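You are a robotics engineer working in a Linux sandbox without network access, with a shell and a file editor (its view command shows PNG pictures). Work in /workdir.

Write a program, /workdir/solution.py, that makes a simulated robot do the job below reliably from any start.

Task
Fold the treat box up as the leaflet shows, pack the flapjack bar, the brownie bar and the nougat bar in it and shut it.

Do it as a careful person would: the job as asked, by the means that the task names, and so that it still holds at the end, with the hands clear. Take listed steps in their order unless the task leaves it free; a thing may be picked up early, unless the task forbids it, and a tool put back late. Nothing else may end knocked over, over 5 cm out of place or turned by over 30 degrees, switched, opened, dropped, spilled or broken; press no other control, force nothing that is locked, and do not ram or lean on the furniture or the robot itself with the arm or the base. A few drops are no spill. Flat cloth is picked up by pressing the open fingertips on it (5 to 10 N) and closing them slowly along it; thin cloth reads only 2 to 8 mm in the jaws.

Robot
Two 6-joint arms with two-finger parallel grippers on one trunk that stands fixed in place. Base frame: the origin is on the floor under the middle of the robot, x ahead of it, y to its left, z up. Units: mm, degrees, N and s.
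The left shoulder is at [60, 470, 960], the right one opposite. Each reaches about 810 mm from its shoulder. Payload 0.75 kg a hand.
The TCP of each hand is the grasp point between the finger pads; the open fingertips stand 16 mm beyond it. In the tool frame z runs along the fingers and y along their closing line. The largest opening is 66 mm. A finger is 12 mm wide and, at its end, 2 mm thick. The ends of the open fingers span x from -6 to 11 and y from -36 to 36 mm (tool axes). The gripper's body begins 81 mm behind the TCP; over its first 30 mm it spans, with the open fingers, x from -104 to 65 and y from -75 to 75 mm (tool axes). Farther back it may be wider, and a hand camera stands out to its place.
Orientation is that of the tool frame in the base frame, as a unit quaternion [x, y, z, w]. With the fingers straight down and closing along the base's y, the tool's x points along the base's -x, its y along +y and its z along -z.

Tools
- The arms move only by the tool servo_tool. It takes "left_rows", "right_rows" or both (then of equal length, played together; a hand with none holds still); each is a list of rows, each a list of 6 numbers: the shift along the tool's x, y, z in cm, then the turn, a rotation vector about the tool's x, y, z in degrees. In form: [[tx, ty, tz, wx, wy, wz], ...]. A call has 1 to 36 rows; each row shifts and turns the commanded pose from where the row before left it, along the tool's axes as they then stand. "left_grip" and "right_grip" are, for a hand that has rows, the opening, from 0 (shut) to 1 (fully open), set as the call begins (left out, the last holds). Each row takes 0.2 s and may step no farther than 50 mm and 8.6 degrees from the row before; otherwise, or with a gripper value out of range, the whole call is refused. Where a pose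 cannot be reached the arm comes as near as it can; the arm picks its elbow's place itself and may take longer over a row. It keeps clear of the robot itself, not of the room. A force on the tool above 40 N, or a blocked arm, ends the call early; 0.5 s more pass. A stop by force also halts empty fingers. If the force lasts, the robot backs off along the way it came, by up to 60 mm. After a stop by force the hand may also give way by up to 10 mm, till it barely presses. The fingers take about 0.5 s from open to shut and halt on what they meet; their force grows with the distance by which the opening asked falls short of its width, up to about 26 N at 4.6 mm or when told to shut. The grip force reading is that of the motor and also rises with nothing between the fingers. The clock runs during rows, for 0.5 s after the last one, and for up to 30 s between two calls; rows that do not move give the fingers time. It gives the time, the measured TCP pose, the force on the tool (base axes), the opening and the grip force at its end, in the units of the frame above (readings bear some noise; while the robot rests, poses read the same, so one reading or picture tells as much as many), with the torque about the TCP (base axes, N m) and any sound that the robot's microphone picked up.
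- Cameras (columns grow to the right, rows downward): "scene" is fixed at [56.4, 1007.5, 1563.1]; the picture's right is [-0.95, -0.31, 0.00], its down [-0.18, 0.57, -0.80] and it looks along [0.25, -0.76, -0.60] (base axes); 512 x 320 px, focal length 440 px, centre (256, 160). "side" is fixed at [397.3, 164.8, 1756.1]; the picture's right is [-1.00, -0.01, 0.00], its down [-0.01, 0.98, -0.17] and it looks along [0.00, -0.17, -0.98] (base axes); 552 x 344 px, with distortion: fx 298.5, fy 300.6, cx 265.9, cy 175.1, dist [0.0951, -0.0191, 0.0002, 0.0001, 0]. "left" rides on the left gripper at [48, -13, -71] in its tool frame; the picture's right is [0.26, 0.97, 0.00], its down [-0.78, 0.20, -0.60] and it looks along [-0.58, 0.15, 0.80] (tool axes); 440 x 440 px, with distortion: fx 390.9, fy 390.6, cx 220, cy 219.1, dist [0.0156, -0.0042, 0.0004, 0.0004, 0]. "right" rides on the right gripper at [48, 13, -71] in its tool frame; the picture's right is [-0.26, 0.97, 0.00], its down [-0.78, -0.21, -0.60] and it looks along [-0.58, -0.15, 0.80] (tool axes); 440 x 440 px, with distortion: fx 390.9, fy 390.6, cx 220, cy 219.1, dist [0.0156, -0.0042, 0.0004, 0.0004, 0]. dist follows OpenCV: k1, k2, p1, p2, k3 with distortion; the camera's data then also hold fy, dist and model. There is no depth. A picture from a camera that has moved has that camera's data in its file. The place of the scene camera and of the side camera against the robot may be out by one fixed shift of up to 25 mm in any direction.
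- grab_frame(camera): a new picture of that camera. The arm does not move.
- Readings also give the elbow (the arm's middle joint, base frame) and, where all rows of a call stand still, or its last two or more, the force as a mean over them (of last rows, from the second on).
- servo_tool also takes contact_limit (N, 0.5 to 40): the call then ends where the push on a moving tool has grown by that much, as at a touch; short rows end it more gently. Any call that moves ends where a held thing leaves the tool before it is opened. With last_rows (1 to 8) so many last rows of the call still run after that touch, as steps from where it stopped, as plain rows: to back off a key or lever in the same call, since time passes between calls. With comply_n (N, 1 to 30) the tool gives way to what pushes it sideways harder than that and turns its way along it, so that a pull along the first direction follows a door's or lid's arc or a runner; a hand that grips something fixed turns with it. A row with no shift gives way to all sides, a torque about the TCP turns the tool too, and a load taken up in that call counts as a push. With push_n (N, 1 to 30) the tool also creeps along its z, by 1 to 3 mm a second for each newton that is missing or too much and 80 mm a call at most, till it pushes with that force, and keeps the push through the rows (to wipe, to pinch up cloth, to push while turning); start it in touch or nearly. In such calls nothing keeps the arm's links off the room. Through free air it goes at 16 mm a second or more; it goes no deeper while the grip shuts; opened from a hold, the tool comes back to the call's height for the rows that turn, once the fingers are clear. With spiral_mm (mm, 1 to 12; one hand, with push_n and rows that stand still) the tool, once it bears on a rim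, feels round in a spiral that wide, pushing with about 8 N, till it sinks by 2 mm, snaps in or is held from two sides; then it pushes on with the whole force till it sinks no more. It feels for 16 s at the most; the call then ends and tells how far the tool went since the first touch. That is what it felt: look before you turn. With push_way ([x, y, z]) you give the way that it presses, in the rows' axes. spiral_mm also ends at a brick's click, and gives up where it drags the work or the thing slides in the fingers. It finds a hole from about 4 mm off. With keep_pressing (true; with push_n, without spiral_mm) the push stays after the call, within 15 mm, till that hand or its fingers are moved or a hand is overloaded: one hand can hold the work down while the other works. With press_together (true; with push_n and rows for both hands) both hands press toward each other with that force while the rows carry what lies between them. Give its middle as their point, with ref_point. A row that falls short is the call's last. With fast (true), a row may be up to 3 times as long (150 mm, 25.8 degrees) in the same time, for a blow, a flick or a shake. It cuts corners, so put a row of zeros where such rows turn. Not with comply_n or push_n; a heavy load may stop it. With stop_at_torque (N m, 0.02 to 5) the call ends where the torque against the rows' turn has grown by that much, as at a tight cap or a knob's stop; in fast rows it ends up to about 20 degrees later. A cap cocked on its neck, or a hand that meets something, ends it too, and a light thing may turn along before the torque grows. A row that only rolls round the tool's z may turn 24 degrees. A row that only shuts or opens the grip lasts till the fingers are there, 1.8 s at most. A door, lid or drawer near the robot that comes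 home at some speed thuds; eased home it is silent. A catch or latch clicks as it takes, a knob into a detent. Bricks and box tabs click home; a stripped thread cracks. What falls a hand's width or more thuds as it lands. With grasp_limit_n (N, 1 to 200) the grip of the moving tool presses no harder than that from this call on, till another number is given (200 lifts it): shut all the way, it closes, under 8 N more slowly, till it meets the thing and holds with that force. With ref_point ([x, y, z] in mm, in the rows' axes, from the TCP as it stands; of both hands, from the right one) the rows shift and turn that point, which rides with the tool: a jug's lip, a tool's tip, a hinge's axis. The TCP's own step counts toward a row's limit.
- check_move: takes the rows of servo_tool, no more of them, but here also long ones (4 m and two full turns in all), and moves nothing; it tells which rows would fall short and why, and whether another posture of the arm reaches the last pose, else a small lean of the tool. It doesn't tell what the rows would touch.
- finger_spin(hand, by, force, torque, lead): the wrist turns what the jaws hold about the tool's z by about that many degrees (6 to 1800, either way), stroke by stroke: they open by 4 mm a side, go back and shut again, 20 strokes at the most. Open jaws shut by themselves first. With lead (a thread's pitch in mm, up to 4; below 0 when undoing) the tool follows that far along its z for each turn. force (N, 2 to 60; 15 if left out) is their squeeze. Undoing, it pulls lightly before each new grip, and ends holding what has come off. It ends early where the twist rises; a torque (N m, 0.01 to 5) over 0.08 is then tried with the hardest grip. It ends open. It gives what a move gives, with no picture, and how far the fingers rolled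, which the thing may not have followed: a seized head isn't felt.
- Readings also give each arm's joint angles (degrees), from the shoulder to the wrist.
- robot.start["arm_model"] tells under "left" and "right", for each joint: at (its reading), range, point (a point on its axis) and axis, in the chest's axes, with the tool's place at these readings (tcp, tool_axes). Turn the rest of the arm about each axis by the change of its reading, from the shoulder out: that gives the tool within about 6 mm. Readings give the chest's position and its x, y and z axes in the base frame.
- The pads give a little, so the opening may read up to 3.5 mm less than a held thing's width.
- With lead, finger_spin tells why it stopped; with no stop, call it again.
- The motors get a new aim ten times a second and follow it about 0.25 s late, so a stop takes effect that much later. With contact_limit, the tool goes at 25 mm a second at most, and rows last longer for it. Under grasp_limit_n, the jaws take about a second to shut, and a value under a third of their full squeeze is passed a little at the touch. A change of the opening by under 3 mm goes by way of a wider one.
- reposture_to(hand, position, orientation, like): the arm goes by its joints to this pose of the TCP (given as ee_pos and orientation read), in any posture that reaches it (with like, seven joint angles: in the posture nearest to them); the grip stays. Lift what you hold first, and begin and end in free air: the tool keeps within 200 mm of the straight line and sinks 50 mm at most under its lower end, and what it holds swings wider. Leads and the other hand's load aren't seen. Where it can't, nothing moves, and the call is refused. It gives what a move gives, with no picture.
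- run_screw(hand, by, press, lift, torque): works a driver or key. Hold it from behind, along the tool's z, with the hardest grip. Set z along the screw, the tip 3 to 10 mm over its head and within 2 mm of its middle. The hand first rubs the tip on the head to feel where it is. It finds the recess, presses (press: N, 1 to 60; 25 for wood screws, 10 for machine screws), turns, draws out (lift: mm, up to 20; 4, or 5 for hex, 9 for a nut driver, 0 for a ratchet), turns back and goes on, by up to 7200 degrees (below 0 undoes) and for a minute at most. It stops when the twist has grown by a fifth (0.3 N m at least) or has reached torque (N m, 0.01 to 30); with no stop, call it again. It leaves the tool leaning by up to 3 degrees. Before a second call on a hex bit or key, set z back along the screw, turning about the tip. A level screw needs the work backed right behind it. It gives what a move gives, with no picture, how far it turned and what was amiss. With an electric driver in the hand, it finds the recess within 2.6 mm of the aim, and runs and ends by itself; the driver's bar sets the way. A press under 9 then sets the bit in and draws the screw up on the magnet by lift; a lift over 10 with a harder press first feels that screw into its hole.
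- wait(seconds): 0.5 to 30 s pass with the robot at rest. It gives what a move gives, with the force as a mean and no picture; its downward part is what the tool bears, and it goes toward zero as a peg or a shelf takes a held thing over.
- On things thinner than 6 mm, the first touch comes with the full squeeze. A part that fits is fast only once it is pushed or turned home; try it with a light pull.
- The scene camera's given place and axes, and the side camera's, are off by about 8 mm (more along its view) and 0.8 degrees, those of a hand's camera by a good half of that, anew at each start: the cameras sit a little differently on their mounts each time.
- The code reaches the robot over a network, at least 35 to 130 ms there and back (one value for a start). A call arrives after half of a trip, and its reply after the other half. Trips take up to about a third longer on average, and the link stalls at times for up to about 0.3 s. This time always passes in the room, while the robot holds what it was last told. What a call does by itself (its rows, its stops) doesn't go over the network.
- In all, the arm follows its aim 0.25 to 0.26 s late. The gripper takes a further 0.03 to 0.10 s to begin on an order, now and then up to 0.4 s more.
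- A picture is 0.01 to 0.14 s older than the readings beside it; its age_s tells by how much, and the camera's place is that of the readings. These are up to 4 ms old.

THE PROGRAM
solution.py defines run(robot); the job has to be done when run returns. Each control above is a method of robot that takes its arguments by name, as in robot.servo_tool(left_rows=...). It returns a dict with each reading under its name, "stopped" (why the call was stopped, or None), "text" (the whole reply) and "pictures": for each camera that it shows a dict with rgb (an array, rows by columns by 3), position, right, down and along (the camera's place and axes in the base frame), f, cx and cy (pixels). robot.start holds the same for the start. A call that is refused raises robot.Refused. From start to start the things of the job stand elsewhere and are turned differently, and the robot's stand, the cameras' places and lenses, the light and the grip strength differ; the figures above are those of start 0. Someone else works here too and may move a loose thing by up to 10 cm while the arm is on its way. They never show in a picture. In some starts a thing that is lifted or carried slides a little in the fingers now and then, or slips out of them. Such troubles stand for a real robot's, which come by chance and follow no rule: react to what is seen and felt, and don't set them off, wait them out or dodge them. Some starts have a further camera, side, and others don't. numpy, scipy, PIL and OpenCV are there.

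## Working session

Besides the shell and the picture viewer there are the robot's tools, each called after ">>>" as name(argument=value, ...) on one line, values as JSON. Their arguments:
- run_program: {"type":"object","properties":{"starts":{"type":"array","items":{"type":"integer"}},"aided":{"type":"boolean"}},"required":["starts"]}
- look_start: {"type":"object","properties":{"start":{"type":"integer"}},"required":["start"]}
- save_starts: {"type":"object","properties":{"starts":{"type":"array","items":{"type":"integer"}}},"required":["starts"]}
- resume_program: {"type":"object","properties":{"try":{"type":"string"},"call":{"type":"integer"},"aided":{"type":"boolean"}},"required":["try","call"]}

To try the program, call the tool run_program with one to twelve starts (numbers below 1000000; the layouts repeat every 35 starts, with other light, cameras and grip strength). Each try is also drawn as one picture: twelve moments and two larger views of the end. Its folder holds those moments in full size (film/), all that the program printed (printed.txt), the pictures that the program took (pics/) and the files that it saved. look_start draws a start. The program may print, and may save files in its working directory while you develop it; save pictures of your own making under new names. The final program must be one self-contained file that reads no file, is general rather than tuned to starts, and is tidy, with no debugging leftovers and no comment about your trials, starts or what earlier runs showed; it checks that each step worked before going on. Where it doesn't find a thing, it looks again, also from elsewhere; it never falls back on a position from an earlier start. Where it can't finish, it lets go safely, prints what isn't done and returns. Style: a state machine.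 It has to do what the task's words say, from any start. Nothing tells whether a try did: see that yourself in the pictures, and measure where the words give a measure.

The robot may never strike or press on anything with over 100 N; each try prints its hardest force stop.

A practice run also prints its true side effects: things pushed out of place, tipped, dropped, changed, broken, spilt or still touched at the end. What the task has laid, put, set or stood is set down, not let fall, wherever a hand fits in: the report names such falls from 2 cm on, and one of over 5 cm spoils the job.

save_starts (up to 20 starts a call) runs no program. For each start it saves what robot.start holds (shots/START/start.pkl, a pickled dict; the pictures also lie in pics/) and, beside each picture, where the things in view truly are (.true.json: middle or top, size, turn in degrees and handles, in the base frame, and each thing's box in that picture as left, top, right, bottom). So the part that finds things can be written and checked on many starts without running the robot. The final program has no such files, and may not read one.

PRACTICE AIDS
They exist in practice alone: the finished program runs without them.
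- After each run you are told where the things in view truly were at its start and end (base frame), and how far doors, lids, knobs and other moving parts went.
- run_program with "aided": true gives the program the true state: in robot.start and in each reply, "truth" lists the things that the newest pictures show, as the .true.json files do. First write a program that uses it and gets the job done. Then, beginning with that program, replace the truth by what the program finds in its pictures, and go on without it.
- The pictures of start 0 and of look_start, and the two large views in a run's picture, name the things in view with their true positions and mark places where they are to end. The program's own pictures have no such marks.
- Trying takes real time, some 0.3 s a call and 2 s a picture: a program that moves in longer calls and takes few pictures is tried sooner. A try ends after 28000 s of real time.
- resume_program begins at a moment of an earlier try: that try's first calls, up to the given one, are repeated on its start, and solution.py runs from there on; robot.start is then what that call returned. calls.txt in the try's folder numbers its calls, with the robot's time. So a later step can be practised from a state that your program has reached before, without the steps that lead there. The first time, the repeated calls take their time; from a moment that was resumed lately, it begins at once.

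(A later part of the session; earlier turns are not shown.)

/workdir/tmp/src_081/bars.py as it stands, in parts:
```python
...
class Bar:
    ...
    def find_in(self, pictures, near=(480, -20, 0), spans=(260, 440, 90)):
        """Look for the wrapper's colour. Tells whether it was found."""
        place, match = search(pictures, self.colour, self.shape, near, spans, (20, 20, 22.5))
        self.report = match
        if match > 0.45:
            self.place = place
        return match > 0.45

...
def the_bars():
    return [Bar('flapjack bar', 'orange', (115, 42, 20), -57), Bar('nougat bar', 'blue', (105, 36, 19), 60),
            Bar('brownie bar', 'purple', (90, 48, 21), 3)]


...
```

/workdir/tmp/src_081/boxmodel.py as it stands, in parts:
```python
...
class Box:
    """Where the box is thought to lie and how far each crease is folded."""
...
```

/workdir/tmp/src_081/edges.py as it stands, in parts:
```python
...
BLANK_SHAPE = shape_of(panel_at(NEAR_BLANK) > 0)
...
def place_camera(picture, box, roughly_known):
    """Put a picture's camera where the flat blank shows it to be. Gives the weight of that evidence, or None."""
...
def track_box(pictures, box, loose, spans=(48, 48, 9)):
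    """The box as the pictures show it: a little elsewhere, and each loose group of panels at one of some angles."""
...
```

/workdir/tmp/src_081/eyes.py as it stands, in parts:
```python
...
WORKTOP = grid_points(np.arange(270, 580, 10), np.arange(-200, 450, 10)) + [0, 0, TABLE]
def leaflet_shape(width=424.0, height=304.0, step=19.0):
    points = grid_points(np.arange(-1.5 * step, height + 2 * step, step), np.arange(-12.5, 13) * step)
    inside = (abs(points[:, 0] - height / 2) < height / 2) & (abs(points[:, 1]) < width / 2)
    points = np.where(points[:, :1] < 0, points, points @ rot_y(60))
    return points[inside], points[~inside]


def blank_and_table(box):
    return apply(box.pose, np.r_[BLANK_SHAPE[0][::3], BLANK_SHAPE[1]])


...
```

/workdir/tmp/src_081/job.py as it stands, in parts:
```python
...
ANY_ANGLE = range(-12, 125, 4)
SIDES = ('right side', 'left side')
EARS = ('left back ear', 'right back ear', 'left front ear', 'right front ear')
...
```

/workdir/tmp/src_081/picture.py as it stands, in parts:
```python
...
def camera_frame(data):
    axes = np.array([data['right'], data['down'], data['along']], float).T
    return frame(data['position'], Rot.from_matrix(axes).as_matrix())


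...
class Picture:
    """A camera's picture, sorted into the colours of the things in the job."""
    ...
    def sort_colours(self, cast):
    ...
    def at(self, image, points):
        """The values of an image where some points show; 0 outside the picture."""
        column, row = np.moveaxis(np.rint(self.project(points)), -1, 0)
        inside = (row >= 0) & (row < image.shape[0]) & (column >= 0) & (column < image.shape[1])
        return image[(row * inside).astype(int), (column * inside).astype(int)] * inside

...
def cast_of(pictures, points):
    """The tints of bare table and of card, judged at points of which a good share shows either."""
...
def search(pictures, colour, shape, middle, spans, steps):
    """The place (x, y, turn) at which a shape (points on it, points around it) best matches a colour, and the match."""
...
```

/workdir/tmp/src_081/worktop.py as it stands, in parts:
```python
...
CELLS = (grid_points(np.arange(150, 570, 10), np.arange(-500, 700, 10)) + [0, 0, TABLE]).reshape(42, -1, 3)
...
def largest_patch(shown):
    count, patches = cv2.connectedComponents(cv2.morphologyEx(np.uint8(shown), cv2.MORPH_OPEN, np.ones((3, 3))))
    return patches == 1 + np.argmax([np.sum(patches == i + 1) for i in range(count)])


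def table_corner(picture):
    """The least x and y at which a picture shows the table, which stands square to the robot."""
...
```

View /workdir/tmp/v.png

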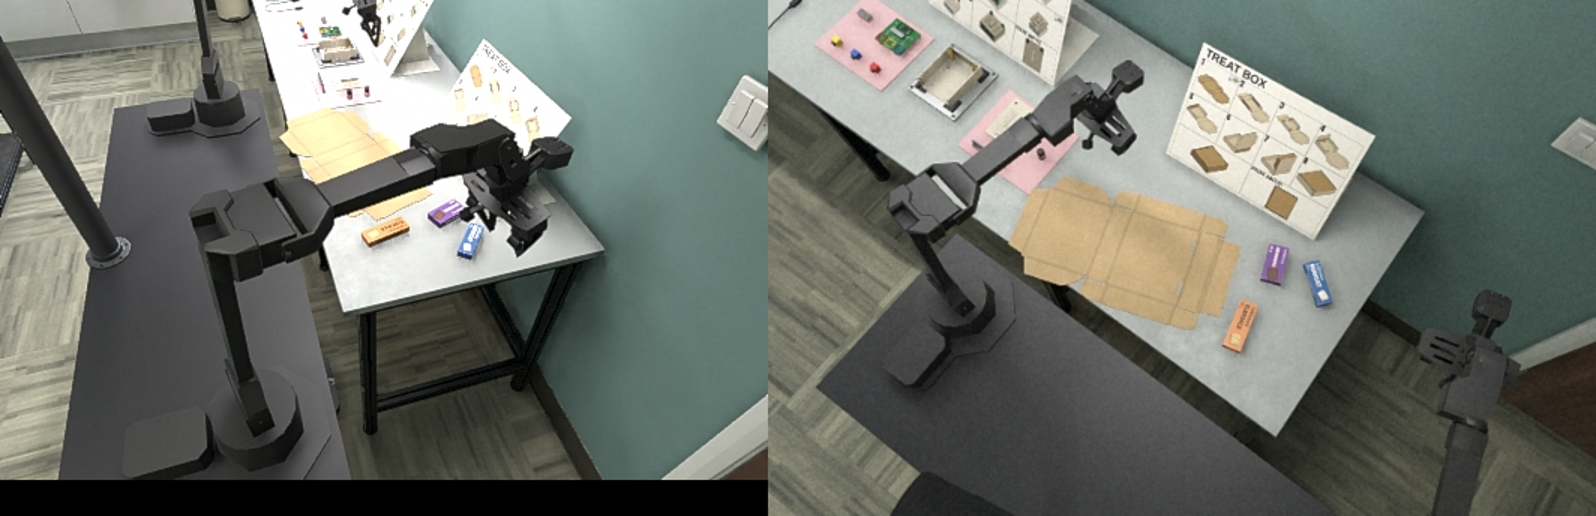

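```bash
cd /workdir && cat > t53.py <<'E'
import sys,glob,json,re; sys.path.insert(0,'src')
from job import *
from PIL import Image
np.set_printoptions(suppress=True,linewidth=200,precision=2)
def load(f,cast=None):
    d=json.load(open(f[:-4]+'.json')); d['rgb']=np.array(Image.open(f).convert('RGB')); return Picture(d,camera_frame(d),cast)
def one(d):
    fs=[sorted(glob.glob(d+'/pics/0??_%s.png'%n))[1:2] for n in ('scene','side')]
    ps=[load(f[0]) for f in fs if f]
    o=d[5:]+' cam y %d '%ps[0].camera[1,3]
    for p in ps:
        p.sort_colours(cast_of([p],WORKTOP))
    for pp in [ps]+([[p] for p in ps] if len(ps)>1 else []):
        pl,m=max((search(pp,'card',BLANK_SHAPE,[420,60,t],(200,320,90),(20,20,10)) for t in (0,180)),key=lambda f:f[1])
        o+=' %s %.2f'%(np.int32(pl),m)
    p=ps[0]; o+=' sat %.2f'%np.mean(p.at(p.data['rgb'].max(2)>=250,WORKTOP))
    return o
if __name__=='__main__':
    from multiprocessing import Pool
    for o in Pool(8).map(one,sorted(sum([glob.glob('runs/%s_start*'%r) for r in sys.argv[1:]],[]))): print(o)
E
nproc; time python3 t53.py 070 075 080 081
```

```text
2
070_start70 cam y -374  [393  97 -17] 0.88 [402  97 -16] 0.92 [388  97 -17] 0.92 sat 0.00
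070_start71 cam y 1017  [446 108  -8] 0.87 [444  86  -8] 0.93 [446 111  -8] 0.95 sat 0.00
070_start72 cam y 817  [484 113   4] 0.86 [484  88   4] 0.91 [484 117   4] 0.95 sat 0.00
070_start73 cam y 1131  [420 231  16] 0.83 [431 237  17] 0.91 [413 228  17] 0.91 sat 0.00
070_start74 cam y 818  [408  46   4] 0.81 [413  51   4] 0.92 [391  35   3] 0.92 sat 0.00
070_start75 cam y 623  [391  48  24] 0.60 [248 226 236] 0.45 [397  51  25] 0.90 sat 0.00
070_start76 cam y -457  [431  11  -8] 0.89 [428   4  -8] 0.93 [437  24  -8] 0.95 sat 0.00
070_start77 cam y 839  [362 191  33] 0.79 [364 197  34] 0.83 [355 186  34] 0.83 sat 0.00
070_start78 cam y 734  [433 106  16] 0.88 [437 104  16] 0.89 [431 106  16] 0.89 sat 0.00
070_start79 cam y 924  [402  24  31] 0.78 [402  24  31] 0.70 [400  24  31] 0.87 sat 0.00
070_start80 cam y 514  [442  17 -11] 0.68 [446  17 -11] 0.49 [440  13 -11] 0.92 sat 0.00
070_start81 cam y 729  [293 117   5] 0.70 [295 113   6] 0.65 [291 120   5] 0.78 sat 0.00
075_start104 cam y 788  [366  71 -22] 0.89 [364  57 -23] 0.91 [364  75 -22] 0.94 sat 0.00
075_start115 cam y -503  [415  22 -11] 0.87 [408  15 -12] 0.91 [422  26 -11] 0.92 sat 0.00
075_start79 cam y 924  [402  24  31] 0.78 [402  24  31] 0.70 [400  24  31] 0.87 sat 0.00
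075_start81 cam y 729  [293 117   5] 0.70 [295 113   6] 0.65 [291 120   5] 0.78 sat 0.00
075_start82 cam y -319  [468 260 -12] 0.74 [466 291 -13] 0.90 [473 253 -13] 0.77 sat 0.00
075_start83 cam y 817  [420 106  11] 0.91 [422 111  10] 0.90 [415 106  11] 0.96 sat 0.00
075_start84 cam y -463  [428  71  13] 0.91 [431  73  14] 0.91 [426  68  13] 0.95 sat 0.00
075_start85 cam y 673  [380  86  20] 0.71 [388  84  22] 0.56 [377  86  20] 0.91 sat 0.00
075_start86 cam y 765  [406  80   1] 0.81 [408  68   0] 0.77 [406  86   1] 0.94 sat 0.00
075_start87 cam y -671  [353  93   4] 0.85 [360  97   4] 0.90 [342  88   4] 0.92 sat 0.00
075_start88 cam y 730  [371 151   6] 0.75 [400 115   7] 0.82 [366 153   6] 0.89 sat 0.04
075_start89 cam y 743  [404  42 -20] 0.83 [395  44 -18] 0.88 [413  40 -18] 0.93 sat 0.00
080_start100 cam y 813  [424 100   8] 0.84 [422 102   8] 0.82 [422  97   7] 0.86 sat 0.00
080_start101 cam y 738  [395 108 -12] 0.92 [395 104 -12] 0.91 [395 113 -12] 0.95 sat 0.00
080_start90 cam y -877  [366  97  -5] 0.83 [364  86  -5] 0.88 [366 104  -5] 0.86 sat 0.00
080_start91 cam y 1021  [486  35   5] 0.88 [484  40   6] 0.90 [488  31   5] 0.90 sat 0.00
080_start92 cam y -978  [411  22  27] 0.72 [417 -19  25] 0.65 [411  24  27] 0.89 sat 0.00
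080_start93 cam y 680  [391 -53  12] 0.87 [388 -60  12] 0.89 [395 -48  12] 0.89 sat 0.00
080_start94 cam y 1064  [473 160  17] 0.80 [468 153  17] 0.94 [491 177  18] 0.94 sat 0.00
080_start95 cam y -292  [475 140  11] 0.93 [475 144  11] 0.95 [477 137  11] 0.92 sat 0.00
080_start96 cam y 682  [402  31  23] 0.69 [397  24  22] 0.54 [404  33  23] 0.90 sat 0.00
080_start97 cam y -410  [462  55   0] 0.95 [462  55   0] 0.96 [462  53  -1] 0.95 sat 0.00
080_start98 cam y 734  [355  97  32] 0.77 [340  93  32] 0.80 [357 100  32] 0.84 sat 0.00
080_start99 cam y 841  [362 115  -2] 0.81 [346 111  -3] 0.93 [373 115  -3] 0.94 sat 0.00
081_start102 cam y -943  [384 171   3] 0.73 [411 215   2] 0.82 [384 168   2] 0.89 sat 0.00
081_start103 cam y -381  [391  53   7] 0.92 [395  55   6] 0.95 [386  51   7] 0.96 sat 0.00
081_start105 cam y -346  [411  60 -15] 0.87 [413  75 -16] 0.90 [408  55 -16] 0.93 sat 0.00
081_start106 cam y 749  [433  93  -8] 0.86 [417  95  -9] 0.94 [442  93  -8] 0.95 sat 0.00
081_start107 cam y -570  [493  82   3] 0.86 [502  84   3] 0.92 [486  77   4] 0.94 sat 0.00
081_start108 cam y -848  [428 228  18] 0.32 [186 117 126] -0.03 [424 237  17] 0.90 sat 0.41
081_start109 cam y 1072  [415  31   3] 0.90 [420  26   3] 0.92 [411  33   3] 0.93 sat 0.00
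081_start110 cam y -1342  [402  86  25] 0.78 [391  77  24] 0.85 [397 108  24] 0.90 sat 0.00
081_start111 cam y 524  [431  26  -8] 0.76 [428 -22  -7] 0.63 [428  31  -9] 0.96 sat 0.00
081_start112 cam y 825  [360 160  32] 0.76 [344 153  33] 0.84 [366 166  34] 0.84 sat 0.00
081_start113 cam y 598  [424  77  15] 0.87 [422  75  15] 0.90 [431  77  16] 0.90 sat 0.00
081_start114 cam y 742  [404  17  30] 0.87 [406  11  30] 0.87 [404  20  30] 0.89 sat 0.00
real	2m5.758s
user	3m1.850s
sys	1m5.419s
```

```bash
cd /workdir && for d in runs/0[5-8]?_start* shots/*; do [ -f $d/pics/000_scene.png ] && [ ! -f $d/pics/000_side.png ] && echo $d; done | head; ls shots/3 shots/3/pics; cat src/bars.py
```

```text
shots/3:
pics
start.pkl

shots/3/pics:
000_left.json
000_left.png
000_left.true.json
000_right.json
000_right.png
000_right.true.json
000_scene.json
000_scene.png
000_scene.true.json
000_side.json
000_side.png
000_side.true.json
from lid import *

# ---------------------------------------------------------------- the bars

GENTLE = 4.0                # N of grip that leave no dent
HOVER = frame([45, 0, -90])  # from a grip to where the hand's camera sees the bar between the fingers
CLOSE = frame([0, 0, -38])
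SQUARE = [(0, 0), (8, 0), (-8, 0)]      # slants of a grip: its tilt, and its share of the skew that the open jaws allow
SLANTED = list(product((0, 8, -8, 11, -11, 15, -15), (0, 0.5, -0.5, 1, -1)))
MOST_RISE = 9.5             # mm by which one fingertip may be higher than the other on a bar


class Bar:
    """A bar in its wrapper, with x along it. Its slot is its place in the box, its floor what it lies on."""

    def __init__(self, name, colour, size, slot):
        self.name, self.colour, self.slot, self.place, self.floor = name, colour, slot, None, 0.0
        self.length, self.width, self.height = size
        self.corners = np.array(list(product((-0.5, 0.5), (-0.5, 0.5), (0, 1)))) * size
        self.top = grid_points(np.linspace(-0.5, 0.5, 7), (-0.5, 0, 0.5)) * size + [0, 0, self.height]
        face = grid_points(np.linspace(-0.48, 0.48, 8), np.linspace(-0.46, 0.46, 4)) * size
        around = grid_points(np.linspace(-0.5, 0.5, 10), np.linspace(-0.5, 0.5, 6)) * np.add(size, 22)
        around = around[(abs(around[:, 0]) > self.length / 2) | (abs(around[:, 1]) > self.width / 2)]
        self.shape = np.r_[face, face + [0, 0, self.height]], np.r_[around, around + [0, 0, self.height]]

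    @property
    def points(self):
        return apply(on_table(self.place, self.floor), self.top)

    def fills(self, gap):
        return -13 < gap - self.width < 5

    def find_in(self, pictures, near=(480, -20, 0), spans=(260, 440, 90)):
        """Look for the wrapper's colour. Tells whether it was found."""
        place, match = search(pictures, self.colour, self.shape, near, spans, (20, 20, 22.5))
        self.report = match
        if match > 0.45:
            self.place = place
        return match > 0.45

    def fit_to(self, picture, box):
        """Find the exact place, at which the bar covers most of its colour in a near picture. Tells whether it fits."""
        vote, known, frames = picture.vote(self.colour), self.place, panel_frames(box.pose, box.angles)
        vote[(vote < 0) & picture.area_of(np.concatenate([apply(frames[name], PANELS[name].outline) for name in FRONT]))] = -0.1

        def covered(place):
            return vote[picture.area_of(apply(on_table(place, self.floor), self.corners))]

        def merit(place):
            return covered(place).sum() - 2 * np.linalg.norm((place - known)[:2])

        self.find_in([picture], known, (120, 120, 90))
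        place = max((climb(merit, guess) for guess in (known, self.place)), key=merit)
        votes = covered(place)
        fits = votes.sum() > max(0.75 * np.abs(votes).sum(), 700 * picture.scale_at(self.points.mean(0)) ** 2)
        self.report = (float(votes.sum() / (1 + np.abs(votes).sum())), int(votes.sum() // 100))
        self.place = place if fits else known
        return fits

    def grip(self, place, floor, flip, lean, tilt, skew):
        """The tool pose that holds the bar at a place, leaning along it and tilted across it."""
        R = rot_z(place[2] + skew) @ rot_x(tilt) @ leaning(flip, lean, 0)
        spot = apply(on_table(place, floor), [0, 0, 6 - abs(tilt) * self.width / 220]) + 6 * R[:, 2] * [1, 1, 0]
        return tip_pose(spot, R, 0, self.width)


def the_bars():
    return [Bar('flapjack bar', 'orange', (115, 42, 20), -57), Bar('nougat bar', 'blue', (105, 36, 19), 60),
            Bar('brownie bar', 'purple', (90, 48, 21), 3)]


def grips_at(rig, bar, place, floor=0.0, slants=SQUARE):
    """The grips (cost, lean, pose) that the right hand can take of a bar at a place."""
    arm, card, grips = rig.right, rig.box.raised_points(), []
    for flip, lean, (tilt, skew) in product((0, 180), (0, 15, -15, 28, -28, 40, -40, 50, -50), slants):
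        if bar.width * np.sin(np.radians(abs(tilt))) > MOST_RISE:
            continue
        T = bar.grip(place, floor, flip, lean, tilt, skew * (FULL_GAP + 4 - bar.width))
        cost = rig.strain(arm, [T, lifted(T, 50), T @ HOVER], as_balls(card)) + (lean / 70) ** 2 + (tilt * bar.width / 450) ** 2 + 1.6 * abs(skew)
        if cost < np.inf:
            cramped = max(2 - finger_room(T, bar.width + 8, np.r_[card, rig.things(bar)]), 0)
            grips.append((cost + (cramped / 4) ** 2, lean, T))
    return grips


def carrying_way(rig, bar, A, B, turn, pull):
    """Poses that take a bar from one grip to another, low and level, on a way that bends toward the shoulder."""
    a, b = A[:3, 3], B[:3, 3]
    bend = pull * unit((rig.right.shoulder - (a + b) / 2) * [1, 1, 0])
    shares = np.linspace(0, 1, int(max(np.linalg.norm(b - a) / 22 + pull / 15, abs(turn) / 6)) + 3)
    way = [frame(a + s * (b - a) + 4 * s * (1 - s) * bend, rot_z(s * turn) @ blend(A, frame(R=rot_z(-turn)) @ B, s)[:3, :3])
           for s in shares]
    others, held = np.r_[rig.box.raised_points(), rig.things(bar)], apply(inverse(A), bar.points)
    tops = [others[cdist(others[:, :2], apply(T, held)[:, :2]).min(1) < 22, 2].max(initial=TABLE + 12) for T in way]
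    return [lifted(T, top - TABLE + 11) for T, top in zip(way, maximum_filter1d(tops, 3))] if max(tops) < TABLE + 75 else None


def plan_carry(rig, bar, ends, slants):
    """The easiest run of poses from a grip of the bar where it lies to one of some grips, or None."""
    arm, best, least = rig.right, None, np.inf
    pairs = [(first + last + gap_between(arm.goal, A)[1] / 600, A, B)
             for first, lean, A in grips_at(rig, bar, bar.place, bar.floor, slants) for last, same, B in ends if lean == same]
    for cost, A, B in sorted(pairs, key=lambda pair: pair[0])[:12]:
        turn = wrap(np.degrees(np.arctan2(B[1, 1], B[0, 1]) - np.arctan2(A[1, 1], A[0, 1])))
        for by, pull in product((turn, turn - 360 * np.sign(turn)), (0, 70, 140)):
            effort = cost + abs(by) / 500 + pull / 500
            way = effort < least and carrying_way(rig, bar, A, B, by, pull)
            effort += rig.strain(arm, way, as_balls(rig.box.raised_points())) / 2 if way else np.inf
            if effort < least:
                best, least = [A, *way, B], effort
    return best


def draw_nearer(rig, bar):
    """Lay the fingertips lightly on a bar that is too far off to be gripped, and draw it toward the shoulder."""
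    arm, ways = rig.right, []
    others = cKDTree(np.r_[rig.things(bar), apply(rig.box.pose, PANEL_POINTS['base'])][:, :2])
    for swing, lean, way, far in product((0, 20, -20), (35, 45, 52), (0, 25, -25, 50, -50), (80, 55, 30)):
        T = tip_pose(bar.points.mean(0), leaning(bearing(arm, bar.place) + swing, lean, 0), 0, 20)
        pull = rot_z(bearing(arm, bar.place) + way) @ (-far, 0, 0)
        if min(others.query((bar.points + share * pull)[:, :2])[0].min() for share in (0.5, 1)) > 14:
            ways.append((abs(swing) / 100 - far * np.cos(np.radians(way)) / 50, [T @ frame([0, 0, -30]), T, frame(pull) @ T]))
    above, on, drawn = rig.easiest(arm, ways, as_balls(rig.box.raised_points()))
    rig.travel(arm, above, 20)
    rig.settle(arm)
    rig.move(arm, on, step=5)
    rig.move(arm, force=(0, 0, -GENTLE))
    rig.note(('bar', bar, 'touched'), arm)
    rig.move(arm, drawn, step=8, force=arm.force)
    rig.note(('bar', bar, 'drawn'), arm)
    let_go(rig, arm)


def hover_over(rig, eyes, bar, ends, slants):
    """Come down over a bar, looking again till it lies where it was last seen. Gives the poses that carry it, or None."""
    arm, steady = rig.right, False
    for offset in [HOVER] + 5 * [CLOSE]:
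        poses, last_seen = plan_carry(rig, bar, ends, slants), bar.place
        if poses is None:
            raise Trouble('the right hand finds no way to carry the ' + bar.name)
        if offset is HOVER or gap_between(arm.goal, poses[0])[1] > 25:
            rig.travel(arm, poses[0] @ HOVER, FULL_GAP)
        elif steady:
            return poses
        rig.move(arm, poses[0] @ offset)
        if not bar.fit_to(eyes.from_hand(arm), rig.box):
            rig.note(('bar', bar, 'unseen'))
            break
        rig.note(('bar', bar, 'aim'))
        steady = offset is CLOSE and np.hypot(*(bar.place - last_seen)[:2]) < 8
    return None


def carry_bar(rig, eyes, bar, poses):
    """Pick a bar up and lay it down. Tells whether it stayed in the jaws and was then seen in its new place."""
    arm, (grip, *way, end) = rig.right, poses
    skewed = abs(grip[:3, 1] @ on_table(bar.place)[:3, 0]) > 0.1
    rig.move(arm, grip @ frame([0, 0, -30]), gap=FULL_GAP if skewed else bar.width + 14)
    rig.settle(arm)
    held = rig.move(arm, grip, step=8) and rig.move(arm, gap=0, grasp_limit_n=GENTLE, still=7)
    rig.note(('bar', bar, 'gripped'), arm)
    for poses, step in ((way[:1], 10), (way[1:], 30)):
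        held = held and bar.fills(arm.gap) and rig.move(arm, *poses, step=step)
        arm.trim = np.zeros(3)
        rig.note(('bar', bar, 'carried'), arm)
    if bar.fills(arm.gap):
        if held:
            rig.settle(arm)
        rig.move(arm, lifted(end, 1.5) if held else lifted(arm.goal, grip[2, 3] - arm.goal[2, 3]), step=8)
    laid = arm.goal @ inverse(grip) @ on_table(bar.place)
    bar.place = np.r_[laid[:2, 3], np.degrees(np.arctan2(laid[1, 0], laid[0, 0]))]
    bar.floor = CARD * (inset(apply(rig.box.pose, PANELS['base'].outline), bar.place) > 0)
    rig.note(('bar', bar, 'down'), arm)
    rig.move(arm, gap=bar.width + 7, grasp_limit_n=200, still=2)
    rig.move(arm, arm.goal @ frame([0, 0, -20]), arm.goal @ frame([0, 0, -65]), step=10)
    rig.move(arm, arm.goal @ frame([0, 0, 65]) @ HOVER, gap=FULL_GAP)
    return bar.fit_to(eyes.from_hand(arm), rig.box) and held
```

>>> save_starts(starts=[1003,2018,3077,4110,5231,10007,20111,35042,70013,100001,200333,350777,500500,650123,800009,999999])

```text
shots/1003: start.pkl, pics/000_scene.true.json, pics/000_right.true.json, pics/000_left.true.json, pics/000_side.true.json
shots/2018: start.pkl, pics/000_scene.true.json, pics/000_right.true.json, pics/000_left.true.json, pics/000_side.true.json
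shots/3077: start.pkl, pics/000_scene.true.json, pics/000_right.true.json, pics/000_left.true.json, pics/000_side.true.json
shots/4110: start.pkl, pics/000_scene.true.json, pics/000_right.true.json, pics/000_left.true.json, pics/000_side.true.json
shots/5231: start.pkl, pics/000_scene.true.json, pics/000_right.true.json, pics/000_left.true.json, pics/000_side.true.json
shots/10007: start.pkl, pics/000_scene.true.json, pics/000_right.true.json, pics/000_left.true.json, pics/000_side.true.json
shots/20111: start.pkl, pics/000_scene.true.json, pics/000_right.true.json, pics/000_left.true.json, pics/000_side.true.json
shots/35042: start.pkl, pics/000_scene.true.json, pics/000_right.true.json, pics/000_left.true.json, pics/000_side.true.json
shots/70013: start.pkl, pics/000_scene.true.json, pics/000_right.true.json, pics/000_left.true.json, pics/000_side.true.json
shots/100001: start.pkl, pics/000_scene.true.json, pics/000_right.true.json, pics/000_left.true.json, pics/000_side.true.json
shots/200333: start.pkl, pics/000_scene.true.json, pics/000_right.true.json, pics/000_left.true.json, pics/000_side.true.json
shots/350777: start.pkl, pics/000_scene.true.json, pics/000_right.true.json, pics/000_left.true.json, pics/000_side.true.json
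shots/500500: start.pkl, pics/000_scene.true.json, pics/000_right.true.json, pics/000_left.true.json, pics/000_side.true.json
shots/650123: start.pkl, pics/000_scene.true.json, pics/000_right.true.json, pics/000_left.true.json, pics/000_side.true.json
shots/800009: start.pkl, pics/000_scene.true.json, pics/000_right.true.json, pics/000_left.true.json, pics/000_side.true.json
shots/999999: start.pkl, pics/000_scene.true.json, pics/000_right.true.json, pics/000_left.true.json, pics/000_side.true.json
```

```bash
cd /workdir && cat > t54.py <<'E'
import os; os.environ['OMP_NUM_THREADS']='1'; os.environ['OPENBLAS_NUM_THREADS']='1'
from t53 import *
def one(d):
    fs=[sorted(glob.glob(d+'/pics/0??_%s.png'%n))[1] for n in ('scene','side')]
    ps=[load(f) for f in fs]
    for p in ps: p.sort_colours(cast_of([p],WORKTOP))
    box=Box(); box.place,m=search(ps[1:],'card',BLANK_SHAPE,[420,60,0],(200,320,50),(20,20,10))
    o=d[5:]; R=[]
    for p in ps:
        c0=p.camera
        ok=place_camera(p,box,True) is not None
        if ok: p.sort_colours(cast_of([p],blank_and_table(box)))
        else: p.camera=c0
        _,m=search([p],'card',BLANK_SHAPE,box.place,(0,0,0),(3,3,1))
        lp,lm=search([p],'paper',leaflet_shape(),[650,100,0],(120,255,40),(15,15,8))
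        bars=the_bars(); [b.find_in([p]) for b in bars]
        try: c=table_corner(p)
        except Exception as e: c=np.zeros(2)
        pad=largest_patch(p.at(p.colours['pink'],CELLS)).sum()
        R.append((ok,m,lp,lm,bars,c,pad))
    s,t=R
    o+=' placed %d%d %s m %.2f leaflet %s %.2f/%.2f bars %s corner %s pad %d/%d'%(s[0],t[0],np.round(getattr(ps[0],'report',0),2),s[1],np.int32(s[2]-t[2]),s[3],t[3],[None if a.place is None or b.place is None else int(np.hypot(*(a.place-b.place)[:2])) for a,b in zip(s[4],t[4])],np.int32(s[5]-t[5]),s[6],t[6])
    return o
if __name__=='__main__':
    from multiprocessing import Pool
    for o in Pool(2).map(one,sorted(sum([glob.glob('runs/%s*'%r) for r in sys.argv[1:]],[]))): print(o)
E
time python3 t54.py 070 075 080 081
```

```text
070_start70 placed 11 [271.    0.1] m 0.94 leaflet [ 0 -5  1] 0.71/0.87 bars [2, 2, 7] corner [0 0] pad 225/213
070_start71 placed 11 [291.     0.14] m 0.95 leaflet [-5  8  0] 0.56/0.96 bars [3, 2, 2] corner [ 0 30] pad 159/92
070_start72 placed 11 [289.     0.09] m 0.95 leaflet [5 5 0] 0.65/0.67 bars [2, 4, 7] corner [0 0] pad 0/204
070_start73 placed 11 [254.     0.11] m 0.91 leaflet [ 3 23 -1] 0.71/0.80 bars [3, 3, 3] corner [0 0] pad 178/211
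070_start74 placed 11 [287.     0.12] m 0.94 leaflet [5 3 0] 0.79/0.93 bars [2, None, 3] corner [0 0] pad 0/204
070_start75 placed 11 [157.     0.13] m 0.44 leaflet [ 5 -1  0] 0.46/0.87 bars [0, 2, 4] corner [ 10 500] pad 169/335
070_start76 placed 11 [300.     0.08] m 0.96 leaflet [0 3 0] 0.84/0.90 bars [3, 6, 2] corner [10  0] pad 248/81
070_start77 placed 11 [208.     0.09] m 0.84 leaflet [ 5 26  0] 0.73/0.70 bars [2, None, 4] corner [0 0] pad 0/231
070_start78 placed 11 [245.     0.13] m 0.90 leaflet [-1  5  0] 0.65/0.77 bars [4, 6, 4] corner [ 0 20] pad 134/200
070_start79 placed 11 [152.     0.11] m 0.71 leaflet [ 3 11  0] 0.52/0.96 bars [None, None, None] corner [-10 240] pad 174/144
070_start80 placed 11 [193.     0.13] m 0.49 leaflet [ 8 10 -3] 0.75/0.55 bars [7, 3, 2] corner [  0 -10] pad 0/227
070_start81 placed 11 [144.     0.09] m 0.65 leaflet [6 3 0] 0.77/0.60 bars [2, None, 6] corner [20 10] pad 0/258
075_start104 placed 11 [299.     0.08] m 0.95 leaflet [ 1  5 -2] 0.60/0.76 bars [2, 0, 3] corner [0 0] pad 50/268
075_start115 placed 11 [250.     0.08] m 0.92 leaflet [ 3 -8  2] 0.94/0.92 bars [2, 6, 4] corner [0 0] pad 242/40
075_start79 placed 11 [152.     0.11] m 0.71 leaflet [ 3 11  0] 0.52/0.96 bars [None, None, None] corner [-10 240] pad 174/144
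075_start81 placed 11 [144.     0.09] m 0.65 leaflet [6 3 0] 0.77/0.60 bars [2, None, 6] corner [20 10] pad 0/258
075_start82 placed 11 [302.     0.07] m 0.96 leaflet [-1 -1  1] 0.80/0.84 bars [3, 2, 4] corner [-10   0] pad 136/131
075_start83 placed 11 [303.     0.11] m 0.96 leaflet [-6  6 -2] 0.68/0.65 bars [0, 7, 9] corner [0 0] pad 145/239
075_start84 placed 11 [287.     0.07] m 0.95 leaflet [1 0 0] 0.88/0.79 bars [2, 2, 4] corner [0 0] pad 248/324
075_start85 placed 11 [127.     0.07] m 0.56 leaflet [ 1 10 -1] 0.74/0.68 bars [7, 2, 18] corner [  0 -10] pad 0/300
075_start86 placed 11 [193.     0.09] m 0.77 leaflet [ 5  1 -1] 0.66/0.94 bars [9, 0, 2] corner [ 0 10] pad 183/194
075_start87 placed 11 [223.    0.1] m 0.92 leaflet [3 8 0] 0.91/0.94 bars [None, 11, 9] corner [  0 160] pad 290/245
075_start88 placed 11 [235.     0.07] m 0.91 leaflet [  50 -218   36] 0.13/0.80 bars [None, 2, 2] corner [ 0 40] pad 183/226
075_start89 placed 11 [301.     0.11] m 0.95 leaflet [ 5 10 -2] 0.69/0.96 bars [14, None, 2] corner [0 0] pad 0/259
080_start100 placed 11 [209.     0.17] m 0.83 leaflet [-1  8  0] 0.88/0.83 bars [6, 6, None] corner [10 10] pad 0/178
080_start101 placed 11 [249.     0.08] m 0.92 leaflet [3 1 0] 0.42/0.73 bars [None, None, None] corner [  0 220] pad 110/227
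080_start90 placed 11 [223.     0.09] m 0.89 leaflet [1 6 0] 0.92/0.90 bars [None, 15, 7] corner [-10 110] pad 289/0
080_start91 placed 11 [286.     0.09] m 0.91 leaflet [-6 45  8] 0.46/0.66 bars [4, 4, 13] corner [0 0] pad 25/203
080_start92 placed 11 [141.     0.08] m 0.67 leaflet [6 5 1] 0.82/0.72 bars [3, 4, 2] corner [  0 440] pad 280/291
080_start93 placed 11 [275.    0.1] m 0.90 leaflet [ 6 86 24] 0.37/0.83 bars [7, 4, 8] corner [10  0] pad 0/338
080_start94 placed 11 [299.     0.07] m 0.95 leaflet [ 0  5 -2] 0.66/0.64 bars [None, 6, 7] corner [-10  10] pad 178/212
080_start95 placed 11 [300.     0.07] m 0.96 leaflet [-5 -8  1] 0.78/0.91 bars [0, 3, 2] corner [0 0] pad 246/35
080_start96 placed 11 [131.    0.1] m 0.54 leaflet [  5 -11   0] 0.80/0.64 bars [4, 4, 2] corner [ 20 560] pad 0/243
080_start97 placed 11 [300.     0.08] m 0.96 leaflet [0 0 0] 0.90/0.84 bars [4, 7, 3] corner [0 0] pad 245/291
080_start98 placed 11 [167.     0.08] m 0.81 leaflet [ 8 28  0] 0.55/0.84 bars [None, None, None] corner [ 10 230] pad 0/209
080_start99 placed 11 [282.     0.08] m 0.95 leaflet [ 1  8 -1] 0.78/0.77 bars [4, 3, 2] corner [0 0] pad 0/155
081_start102 placed 11 [182.     0.09] m 0.85 leaflet [3 6 1] 0.88/0.89 bars [None, None, 2] corner [ 0 90] pad 257/180
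081_start103 placed 11 [298.     0.08] m 0.96 leaflet [-1 -5  1] 0.89/0.96 bars [0, 4, 2] corner [0 0] pad 281/88
081_start105 placed 11 [274.     0.09] m 0.94 leaflet [-1  0  0] 0.57/0.93 bars [2, 4, 3] corner [  0 -10] pad 251/152
081_start106 placed 11 [274.     0.15] m 0.95 leaflet [ 0  5 -1] 0.62/0.67 bars [4, 8, 3] corner [0 0] pad 134/284
081_start107 placed 11 [278.     0.08] m 0.93 leaflet [ 0 -1  0] 0.93/0.90 bars [2, 6, 0] corner [0 0] pad 225/252
081_start108 placed 11 [175.     0.19] m -0.12 leaflet [ -23 -125   13] 0.10/0.93 bars [None, 14, 4] corner [10  0] pad 0/137
081_start109 placed 11 [280.     0.08] m 0.93 leaflet [-5  5  0] 0.71/0.95 bars [4, 7, 3] corner [0 0] pad 135/175
081_start110 placed 11 [231.     0.08] m 0.86 leaflet [  3 -10   0] 0.60/0.82 bars [2, 2, 0] corner [-10 -10] pad 154/120
081_start111 placed 11 [233.     0.07] m 0.65 leaflet [  5 -10   0] 0.85/0.60 bars [3, 3, 4] corner [0 0] pad 9/212
081_start112 placed 11 [228.     0.08] m 0.85 leaflet [10 25  0] 0.73/0.68 bars [0, 2, 2] corner [0 0] pad 28/242
081_start113 placed 11 [261.     0.19] m 0.91 leaflet [  3 -10  -1] 0.76/0.93 bars [3, 9, 0] corner [0 0] pad 0/83
081_start114 placed 11 [224.    0.1] m 0.89 leaflet [0 8 0] 0.71/0.84 bars [4, 4, 2] corner [-10   0] pad 37/309
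real	0m55.167s
user	1m24.274s
sys	0m23.559s
```

```bash
cd /workdir && cat t51.py; cat src/ears.py; cat src/doc.txt; cat ed.py; for r in runs/0[6-7]?_start*; do ls $r/look*.pkl >/dev/null 2>&1 && echo ${r:5:3}; done | uniq -c; sed -n 1,60p src/motion.py
```

```text
import sys,pickle,glob,time; sys.path.insert(0,'src')
from job import *
from multiprocessing import Pool
def load(f):
    d=pickle.load(open(f,'rb')); return d
EAR=range(-72,125,6)
def variants(f):
    d=load(f); tag=d['tag']
    if not tag: return None
    name=list(tag[0])[0]; t=d['truth']; box=d['before']
    if name in SIDES and t.angles[name]>75:
        ears=carried_by(name)[1:]
        if box.angles[ears[0]]<40:
            kind='S'; loose=[{name:ANY_ANGLE}]+[{e:range(-48,9,8)} for e in ears]+[{name:ANY_ANGLE}]
        else:
            kind='Q'; loose=[{name:ANY_ANGLE}]+[{e:EAR} for e in ears]
    elif name in EARS:
        kind='E'; loose=[{name:EAR}]+tag[1:]+[{name:EAR}]
    else: return None
    pictures=[Picture(*p) for p in d['pics']]
    names=list(dict.fromkeys(k for g in loose for k in g))
    t0=time.time()
    a,b=[track_box(pictures,box,l) for l in (tag,loose)]
    ea,eb=[np.array([x.angles[k]-t.angles[k] for k in names]) for x in (a,b)]
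    return kind,f[14:-4],name,np.int32([t.angles[k] for k in names]),np.int32(np.round(ea)),np.int32(np.round(eb))
if __name__=='__main__':
    fs=sorted(glob.glob('runs/075_*/look*.pkl')); n=0
    with Pool(2) as p:
        for r in p.imap(variants,fs):
            n+=bool(r)
            if r and max(abs(r[4]).max(),abs(r[5]).max())>6: print(*r)
    print(n)
from fold import *

# ---------------------------------------------------------------- one hand holds the box down, the other folds

HOLD = (0.0, 0.0, -25.0)


def choose_hold(rig, box, arm, spots, obstacles, swings=(0, 25, -25, 50, -50), shift=np.eye(4), clear=10.0):
    """The best pose, with its cost, in which the open fingertips can press on the card at one of the spots."""
    toward, card = box.place[2] - 90 * np.sign(arm.shoulder[1]), box.raised_points()
    options = [(i / 20 + (swing / 90) ** 2 + (lean / 90) ** 2 + roll / 3600, spot, swing, lean, roll)
               for (i, spot), swing, lean, roll in product(enumerate(spots), swings, (10, 20, 28, 35, 42), (0, 180))]
    best, least = None, np.inf
    for cost, spot, swing, lean, roll in sorted(options):
        if cost >= least:
            break
        T = tip_pose(apply(box.pose, [*spot, CARD / 2]), leaning(toward + swing, lean, roll), 0, FULL_GAP)
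        cost += rig.strain(arm, [lifted(T, 90), T, shift @ T, lifted(shift @ T, 90)], obstacles) + max(clear - finger_room(T, FULL_GAP, card), 0) ** 2 / 25
        if cost < least:
            best, least = T, cost
    return best, least


def choose_pair(rig, box, worker, ways, spots, obstacles, **choices):
    """Of some ways (cost, poses) for the working hand, the best one together with a hold for the other hand."""
    ranked = sorted(((cost + rig.strain(worker, poses[::3] + poses[-1:], obstacles), poses) for cost, poses in ways),
                    key=lambda way: way[0])
    best, least = None, np.inf
    for cost, poses in ranked[:8]:
        if cost >= least:
            break
        taken = np.r_[as_balls(box.raised_points()), swept(worker, poses[::3] + poses[-1:])]
        hold, more = choose_hold(rig, box, rig.other(worker), spots, taken, **choices)
        if cost + more < least:
            best, least = (poses, hold), cost + more
    if best is None:
        raise Trouble('the two hands find no room at the box')
    return best


def hold_down(rig, arm, T, force=HOLD):
    rig.travel(arm, lifted(T, 55), FULL_GAP)
    rig.move(arm, T, step=14)
    rig.move(arm, force=force)


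def let_go(rig, arm):
    rig.move(arm, arm.goal, arm.goal, lifted(arm.goal, 70))


def drag_box(rig, box, place):
    """Press on both ends of the box and slide it over the table."""
    lack = place - box.place
    begin, end = box.pose, on_table(place + np.r_[6 * unit(lack[:2]), np.clip(lack[2] / 4, -1.5, 1.5)], CARD / 2)
    holds = {}
    for arm, ys in ((rig.left, (205, 170, 110)), (rig.right, (-110, -50, -165, -10))):
        spots = [(x, y) for y in ys for x in (0, -40) if y > -80 or sum(box.angles[name] for name in FRONT) < 6]
        holds[arm], _ = choose_hold(rig, box, arm, spots, as_balls(box.raised_points()), shift=end @ inverse(begin))
        if holds[arm] is None:
            raise Trouble('the %s hand cannot slide the box' % arm.name)
    for arm in rig.arms:
        hold_down(rig, arm, holds[arm], (0, 0, -15))
    far, turn = gap_between(begin, end)
    shifts = [blend(begin, end, s) @ inverse(begin) for s in np.linspace(0, 1, int(max(far / 10, turn / 2)) + 2)]
    rig.play({arm: [(shift @ T, np.r_[4 * unit((shifts[-1] @ T - T)[:2, 3]), -15]) for shift in shifts] for arm, T in holds.items()})
    for arm in rig.arms:
        let_go(rig, arm)
    box.place = np.array(place, float)
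    rig.note('dragged')


def ear_pose(hinge, angle, R, clear=0.0):
    """The shut fingers against the outer face of a standing ear, and whether it is their tips that touch it."""
    face = hinge @ frame(R=rot_y(angle))
    spot = apply(face, [-34, 0, -CARD / 2]) - [0, 0, 6]
    T = tip_pose(spot, R)
    corners = np.concatenate([finger_corners(side, 0, back) for back in (0, 30) for side in (1, -1)])
    ahead = (apply(T, corners) - spot) @ face[:3, 2]
    return frame(-face[:3, 2] * (clear + ahead.max())) @ T, ahead.argmax() < len(corners) / 2


def fold_ear(rig, box, name, top):
    """Sweep an ear inward, beyond where it is to stay. The holding hand keeps the side from tipping in."""
    worker = rig.right if 'front' in name else rig.left
    hinge, angle = box.hinge(name), min(box.angles[name] - 6, -18)
    x, y = np.sign(PANELS[name].hinge[:2, 3])
    ways = []
    for swing, lean, roll in product((-35, -10, 15, 40), (15, 28, 40), (0, 45, -45, 90, -90, 135, -135, 180)):
        R = leaning(box.place[2] - y * (90 - x * swing), lean, roll)
        poses, low = zip(*[ear_pose(hinge, a, R) for a in np.linspace(angle, top, 13)])
        ways.append(((lean / 80) ** 2 + abs(roll) / 2000 + 0.15 * low[-4:].count(False), [ear_pose(hinge, angle, R, 9)[0], *poses]))
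    poses, hold = choose_pair(rig, box, worker, ways, [(44.5 * x, -y * far) for far in (30, 50, 10, 68)],
                              as_balls(box.raised_points()), swings=(0,), clear=-20)
    hold_down(rig, rig.other(worker), hold)
    rig.travel(worker, lifted(poses[0], 42), 0)
    if rig.move(worker, *poses, step=8):
        rig.wait(SET_TIME)
        rig.note('ear held', worker)
        rig.move(worker, *poses[:max(int(12 * (springs_back_to(top) - 20 - angle) / (top - angle)), 0) or None:-1])
    rig.move(worker, lifted(worker.goal, 60))
    let_go(rig, rig.other(worker))
    rig.note('ear released', worker)
"""Fold the treat box, pack the three bars in it and shut it.

The job is a state machine (class Job, at the end). It first learns, from views of the flat blank, how
the soft arms and the cameras truly stand. After each piece of work it fits a model of the hinged blank
to new pictures, and goes on only when they show that the work is done.

Units are mm, degrees, N and s. Poses are 4 x 4 matrices, in the base frame unless said otherwise.
"""
def sub(f,a,b,n=1):
    f='/workdir/src/'+f+'.py' if '.' not in f else f
    s=open(f).read(); assert a in s,(f,a); open(f,'w').write(s.replace(a,b) if n==0 else s.replace(a,b,n))
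def cut(f,a,b,new):
    "replace from a up to (not including) b; b None: to the end"
    f='/workdir/src/'+f+'.py' if '.' not in f else f
    s=open(f).read(); i=s.index(a); j=len(s) if b is None else s.index(b,i+1); open(f,'w').write(s[:i]+new+s[j:])
      2 061
      6 062
      1 063
      1 064
     12 065
     12 066
     12 068
      6 069
      1 071
      1 072
      1 073
      1 074
     12 075
      1 076
      1 077
      1 078
      1 079
from kin import *

# ---------------------------------------------------------------- arms

TABLE = 740.0
FULL_GAP = 66.0
TIP = np.array([3.5, 0.0, 16.4])                              # between the fingertips, tool frame
STIFFNESS = np.array([86.0, 305.0, 300.0, 80.0, 88.0, 20.0])  # N m per radian
FIRM = 28.0                                                   # N, as read: well short of the robot's stop
NO_FORCE = (0.0, 0.0, 0.0)


class Trouble(Exception):
    """A step cannot go on as planned."""


def gravity_load(tool, points, axes):
    """Torque (N m) that the arm's own weight puts on each joint."""
    masses = [(2, 0.8, points[2]), (3, 0.6, (points[2] + points[3]) / 2), (6, 0.9, (points[3] + tool[:3, 3]) / 2)]
    return sum(-0.00981 * kg * np.cross(axes, place - points)[:, 2] * (np.arange(6) < joints)
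               for joints, kg, place in masses)


class Arm:
    """One soft arm: its readings, its commanded pose and what has been learnt of its errors."""

    def __init__(self, name, reply):
        self.name = name
        self.shoulder = SHOULDER[name]
        self.errors = np.zeros(15)      # shoulder shift, joint offsets, camera shift, camera turn
        self.lag = np.array([0.2, 0.72, 0.48, 0.13, 0.1, 0.33])   # degrees that a joint trails its aim
        self.sag = np.array([0.0, 0.13, 0.15, 0.2, 0.2, 0.0])     # degrees per N m of the arm's weight
        self.doubt = np.diag(np.r_[np.zeros(6), 0.05, 0.1, 0.14, 0.05, 0.05, 0.05, 0, 0.03, 0.05, 0.15, 0.15, 0] ** 2)
        self.read(reply)
        self.restart()

    def read(self, reply):
        q = read_joints(reply, self.name)
        tool, points, axes = arm_chain(self.shoulder, q)
        miss = np.array(reply[self.name + '_ee_pos']) - tool[:3, 3]
        J = np.radians(np.cross(axes[:3], tool[:3, 3] - points[:3])).T
        q[:3] += 0.6 * np.linalg.solve(J.T @ J + np.eye(3), J.T @ miss)
        self.q = q
        self.gap = reply[self.name + '_finger_gap']
        self.squeeze = reply[self.name + '_grip_force']
        self.felt = np.array(reply[self.name + '_ft_force'])

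    def restart(self, sunk=1.0):
        """Guess the commanded pose from the readings and the share of its sag by which the arm has sunk."""
        self.aim = self.q - sunk * self.sag * gravity_load(*arm_chain(self.shoulder, self.q))
        self.commanded = arm_chain(self.shoulder, self.aim)[0]
        self.pivot = self.commanded[:3, 3].copy()
        self.doubt[:6], self.doubt[:, :6] = 0, 0
        self.doubt[:6, :6] = np.diag([3.0, 3.0, 4.0, 0.5, 0.5, 0.5]) ** 2
        self.goal, self.goal_q = self.pose, self.q.copy()
        self.way, self.force, self.trim = np.zeros(6), np.zeros(3), np.zeros(3)

    def chain(self, q, errors=None):
        """Where the arm truly is at these readings."""
        errors = self.errors if errors is None else errors
```

```bash
cd /workdir && cat > t55.py <<'E'
import os; os.environ['OMP_NUM_THREADS']='1'; os.environ['OPENBLAS_NUM_THREADS']='1'
import sys,pickle,glob,time; sys.path.insert(0,'src')
from job import *
from multiprocessing import Pool
EAR=range(-72,125,4)
def variants(f):
    d=pickle.load(open(f,'rb')); tag=d['tag']; t=d['truth']; box=d['before']
    name=list(tag[0])[0] if tag else None
    pictures=[Picture(*p) for p in d['pics']]
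    if name in ('right back ear','right front ear'):
        kind='E'; loose=[{e:EAR} for e in EARS]+[{s:ANY_ANGLE} for s in SIDES]
    elif name=='lid flap':
        kind='W'; loose=[{e:ANY_ANGLE} for e in ('right lid wing','left lid wing','lid flap')]
    else: return None
    a=track_box(pictures,box,tag)
    names=list(dict.fromkeys(k for g in loose for k in g))
    b=track_box(pictures,a,loose); c=track_box(pictures[:1],a,loose)
    ea,eb,ec=[np.int32(np.round([x.angles[k]-t.angles[k] for k in names])) for x in (a,b,c)]
    return kind,f[14:-4],name,np.int32([t.angles[k] for k in names]),ea,eb,ec
if __name__=='__main__':
    fs=sorted(glob.glob('runs/075_*/look*.pkl')); n=0
    with Pool(2) as p:
        for r in p.imap(variants,fs):
            n+=bool(r)
            if r and max(abs(x).max() for x in r[4:])>8: print(*r)
    print(n)
E
time python3 t55.py
```

```text
E 104/look429 right back ear [ 86  89 -14 -10  76  79] [ 2 -1  1 -2  1  1] [-1 -1 -1  0  1  1] [ 20   0 114   0   1   1]
E 104/look462 right front ear [86 89 84 88 75 78] [2 0 0 0 1 1] [-86   0   0   0   1   1] [-148    0    0    5    2    1]
E 115/look416 right back ear [ 87  89 -17  -9  76  78] [ 0  0 -1 -1  1  0] [ 0  0 17  0  1  0] [-1  0 -2  0  1  0]
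E 115/look467 right front ear [87 89 88 87 75 78] [-1  0  0  0  1  1] [-86   0   0   6   1   1] [-1  0  0  0  1  1]
E 79/look491 right front ear [95 87 83 89 77 82] [ 0 -1  0  4  1  1] [-95  -1   0   4   1   1] [-136   -1    0    4    1    1]
E 81/look453 right front ear [86 89 84 87 74 77] [-1 -1  0  0  1  1] [ 8 -1  0  0  1  1] [ 9 -1  0  6  1  1]
E 82/look447 right back ear [ 89  89 -10 -11  76  77] [ 9  0 -1  0 -1  0] [-1  0 -4  0 -1  0] [ -1  -1 105   0   1  -1]
E 82/look480 right front ear [89 89 82 88 76 77] [11 -1  0  4  1  1] [14 -1  0  3  1  1] [14 -1  3  3  1  1]
E 83/look456 right front ear [87 85 83 87 76 79] [ 0 -1  0  0  1  1] [-87  -1   0   0   1   1] [-128   -1    0    0    1    1]
E 84/look446 right back ear [ 86  88 -31 -16  78  81] [0 0 1 1 2 1] [ 0  0 28 -1  2  1] [ 18  -1 129  -1   1   1]
E 84/look479 right front ear [86 88 85 87 77 81] [ 0 -1  3  2  1  0] [ 0 -1  3  6  1  0] [-143   -1    3    6    1    0]
E 85/look411 right back ear [ 87  87 -11 -27  80  78] [2 0 0 1 1 1] [ 2  0 -1 -1  1  1] [ 18   0 -29  -1   1   1]
E 85/look445 right front ear [87 87 85 86 79 77] [ 0 -1  7  0  1  1] [ 9 -1  0  0  1  1] [ 9 -1  0  0  1  1]
E 86/look452 right back ear [ 88  86  -7 -11  78  75] [0 0 1 0 1 1] [ 0  0 89  0  1  1] [ -1   0 103   0   1   1]
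E 87/look407 right back ear [ 88  88  -9 -10  76  76] [-1 -1  0  1  1  1] [-1 -1 -3  0  1  1] [ -1  -1 105   0   1   1]
E 87/look442 right front ear [88 88 84 88 75 77] [-1 -1  5  1  1  1] [-87  -1   5   1   1   1] [15 -1  5  6  1  1]
E 88/look431 right back ear [ 87  89 -20  -9  75  79] [-1 -1  1  0  1  1] [ 2 -1 25 -1  1  1] [17 -1 -3  0  1  1]
E 88/look465 right front ear [87 89 82 91 73 79] [-1  0  1  3  0  1] [-88   0   1   3   0   1] [ 6 -1  1  3  1  1]
W 88/look765 lid flap [97 96 16] [ 4 -1  1] [2 0 1] [12 -1  3]
W 88/look785 lid flap [97 96 59] [ 4 -1  1] [3 0 1] [11 -1  1]
E 89/look353 right back ear [ 87  89  -9 -10  76  77] [-1 -1 -1  0  1  1] [  2   0 110  -1   1   1] [ 2 -1 -1  0  1  1]
49
real	1m44.932s
user	3m26.573s
sys	0m0.500s
```

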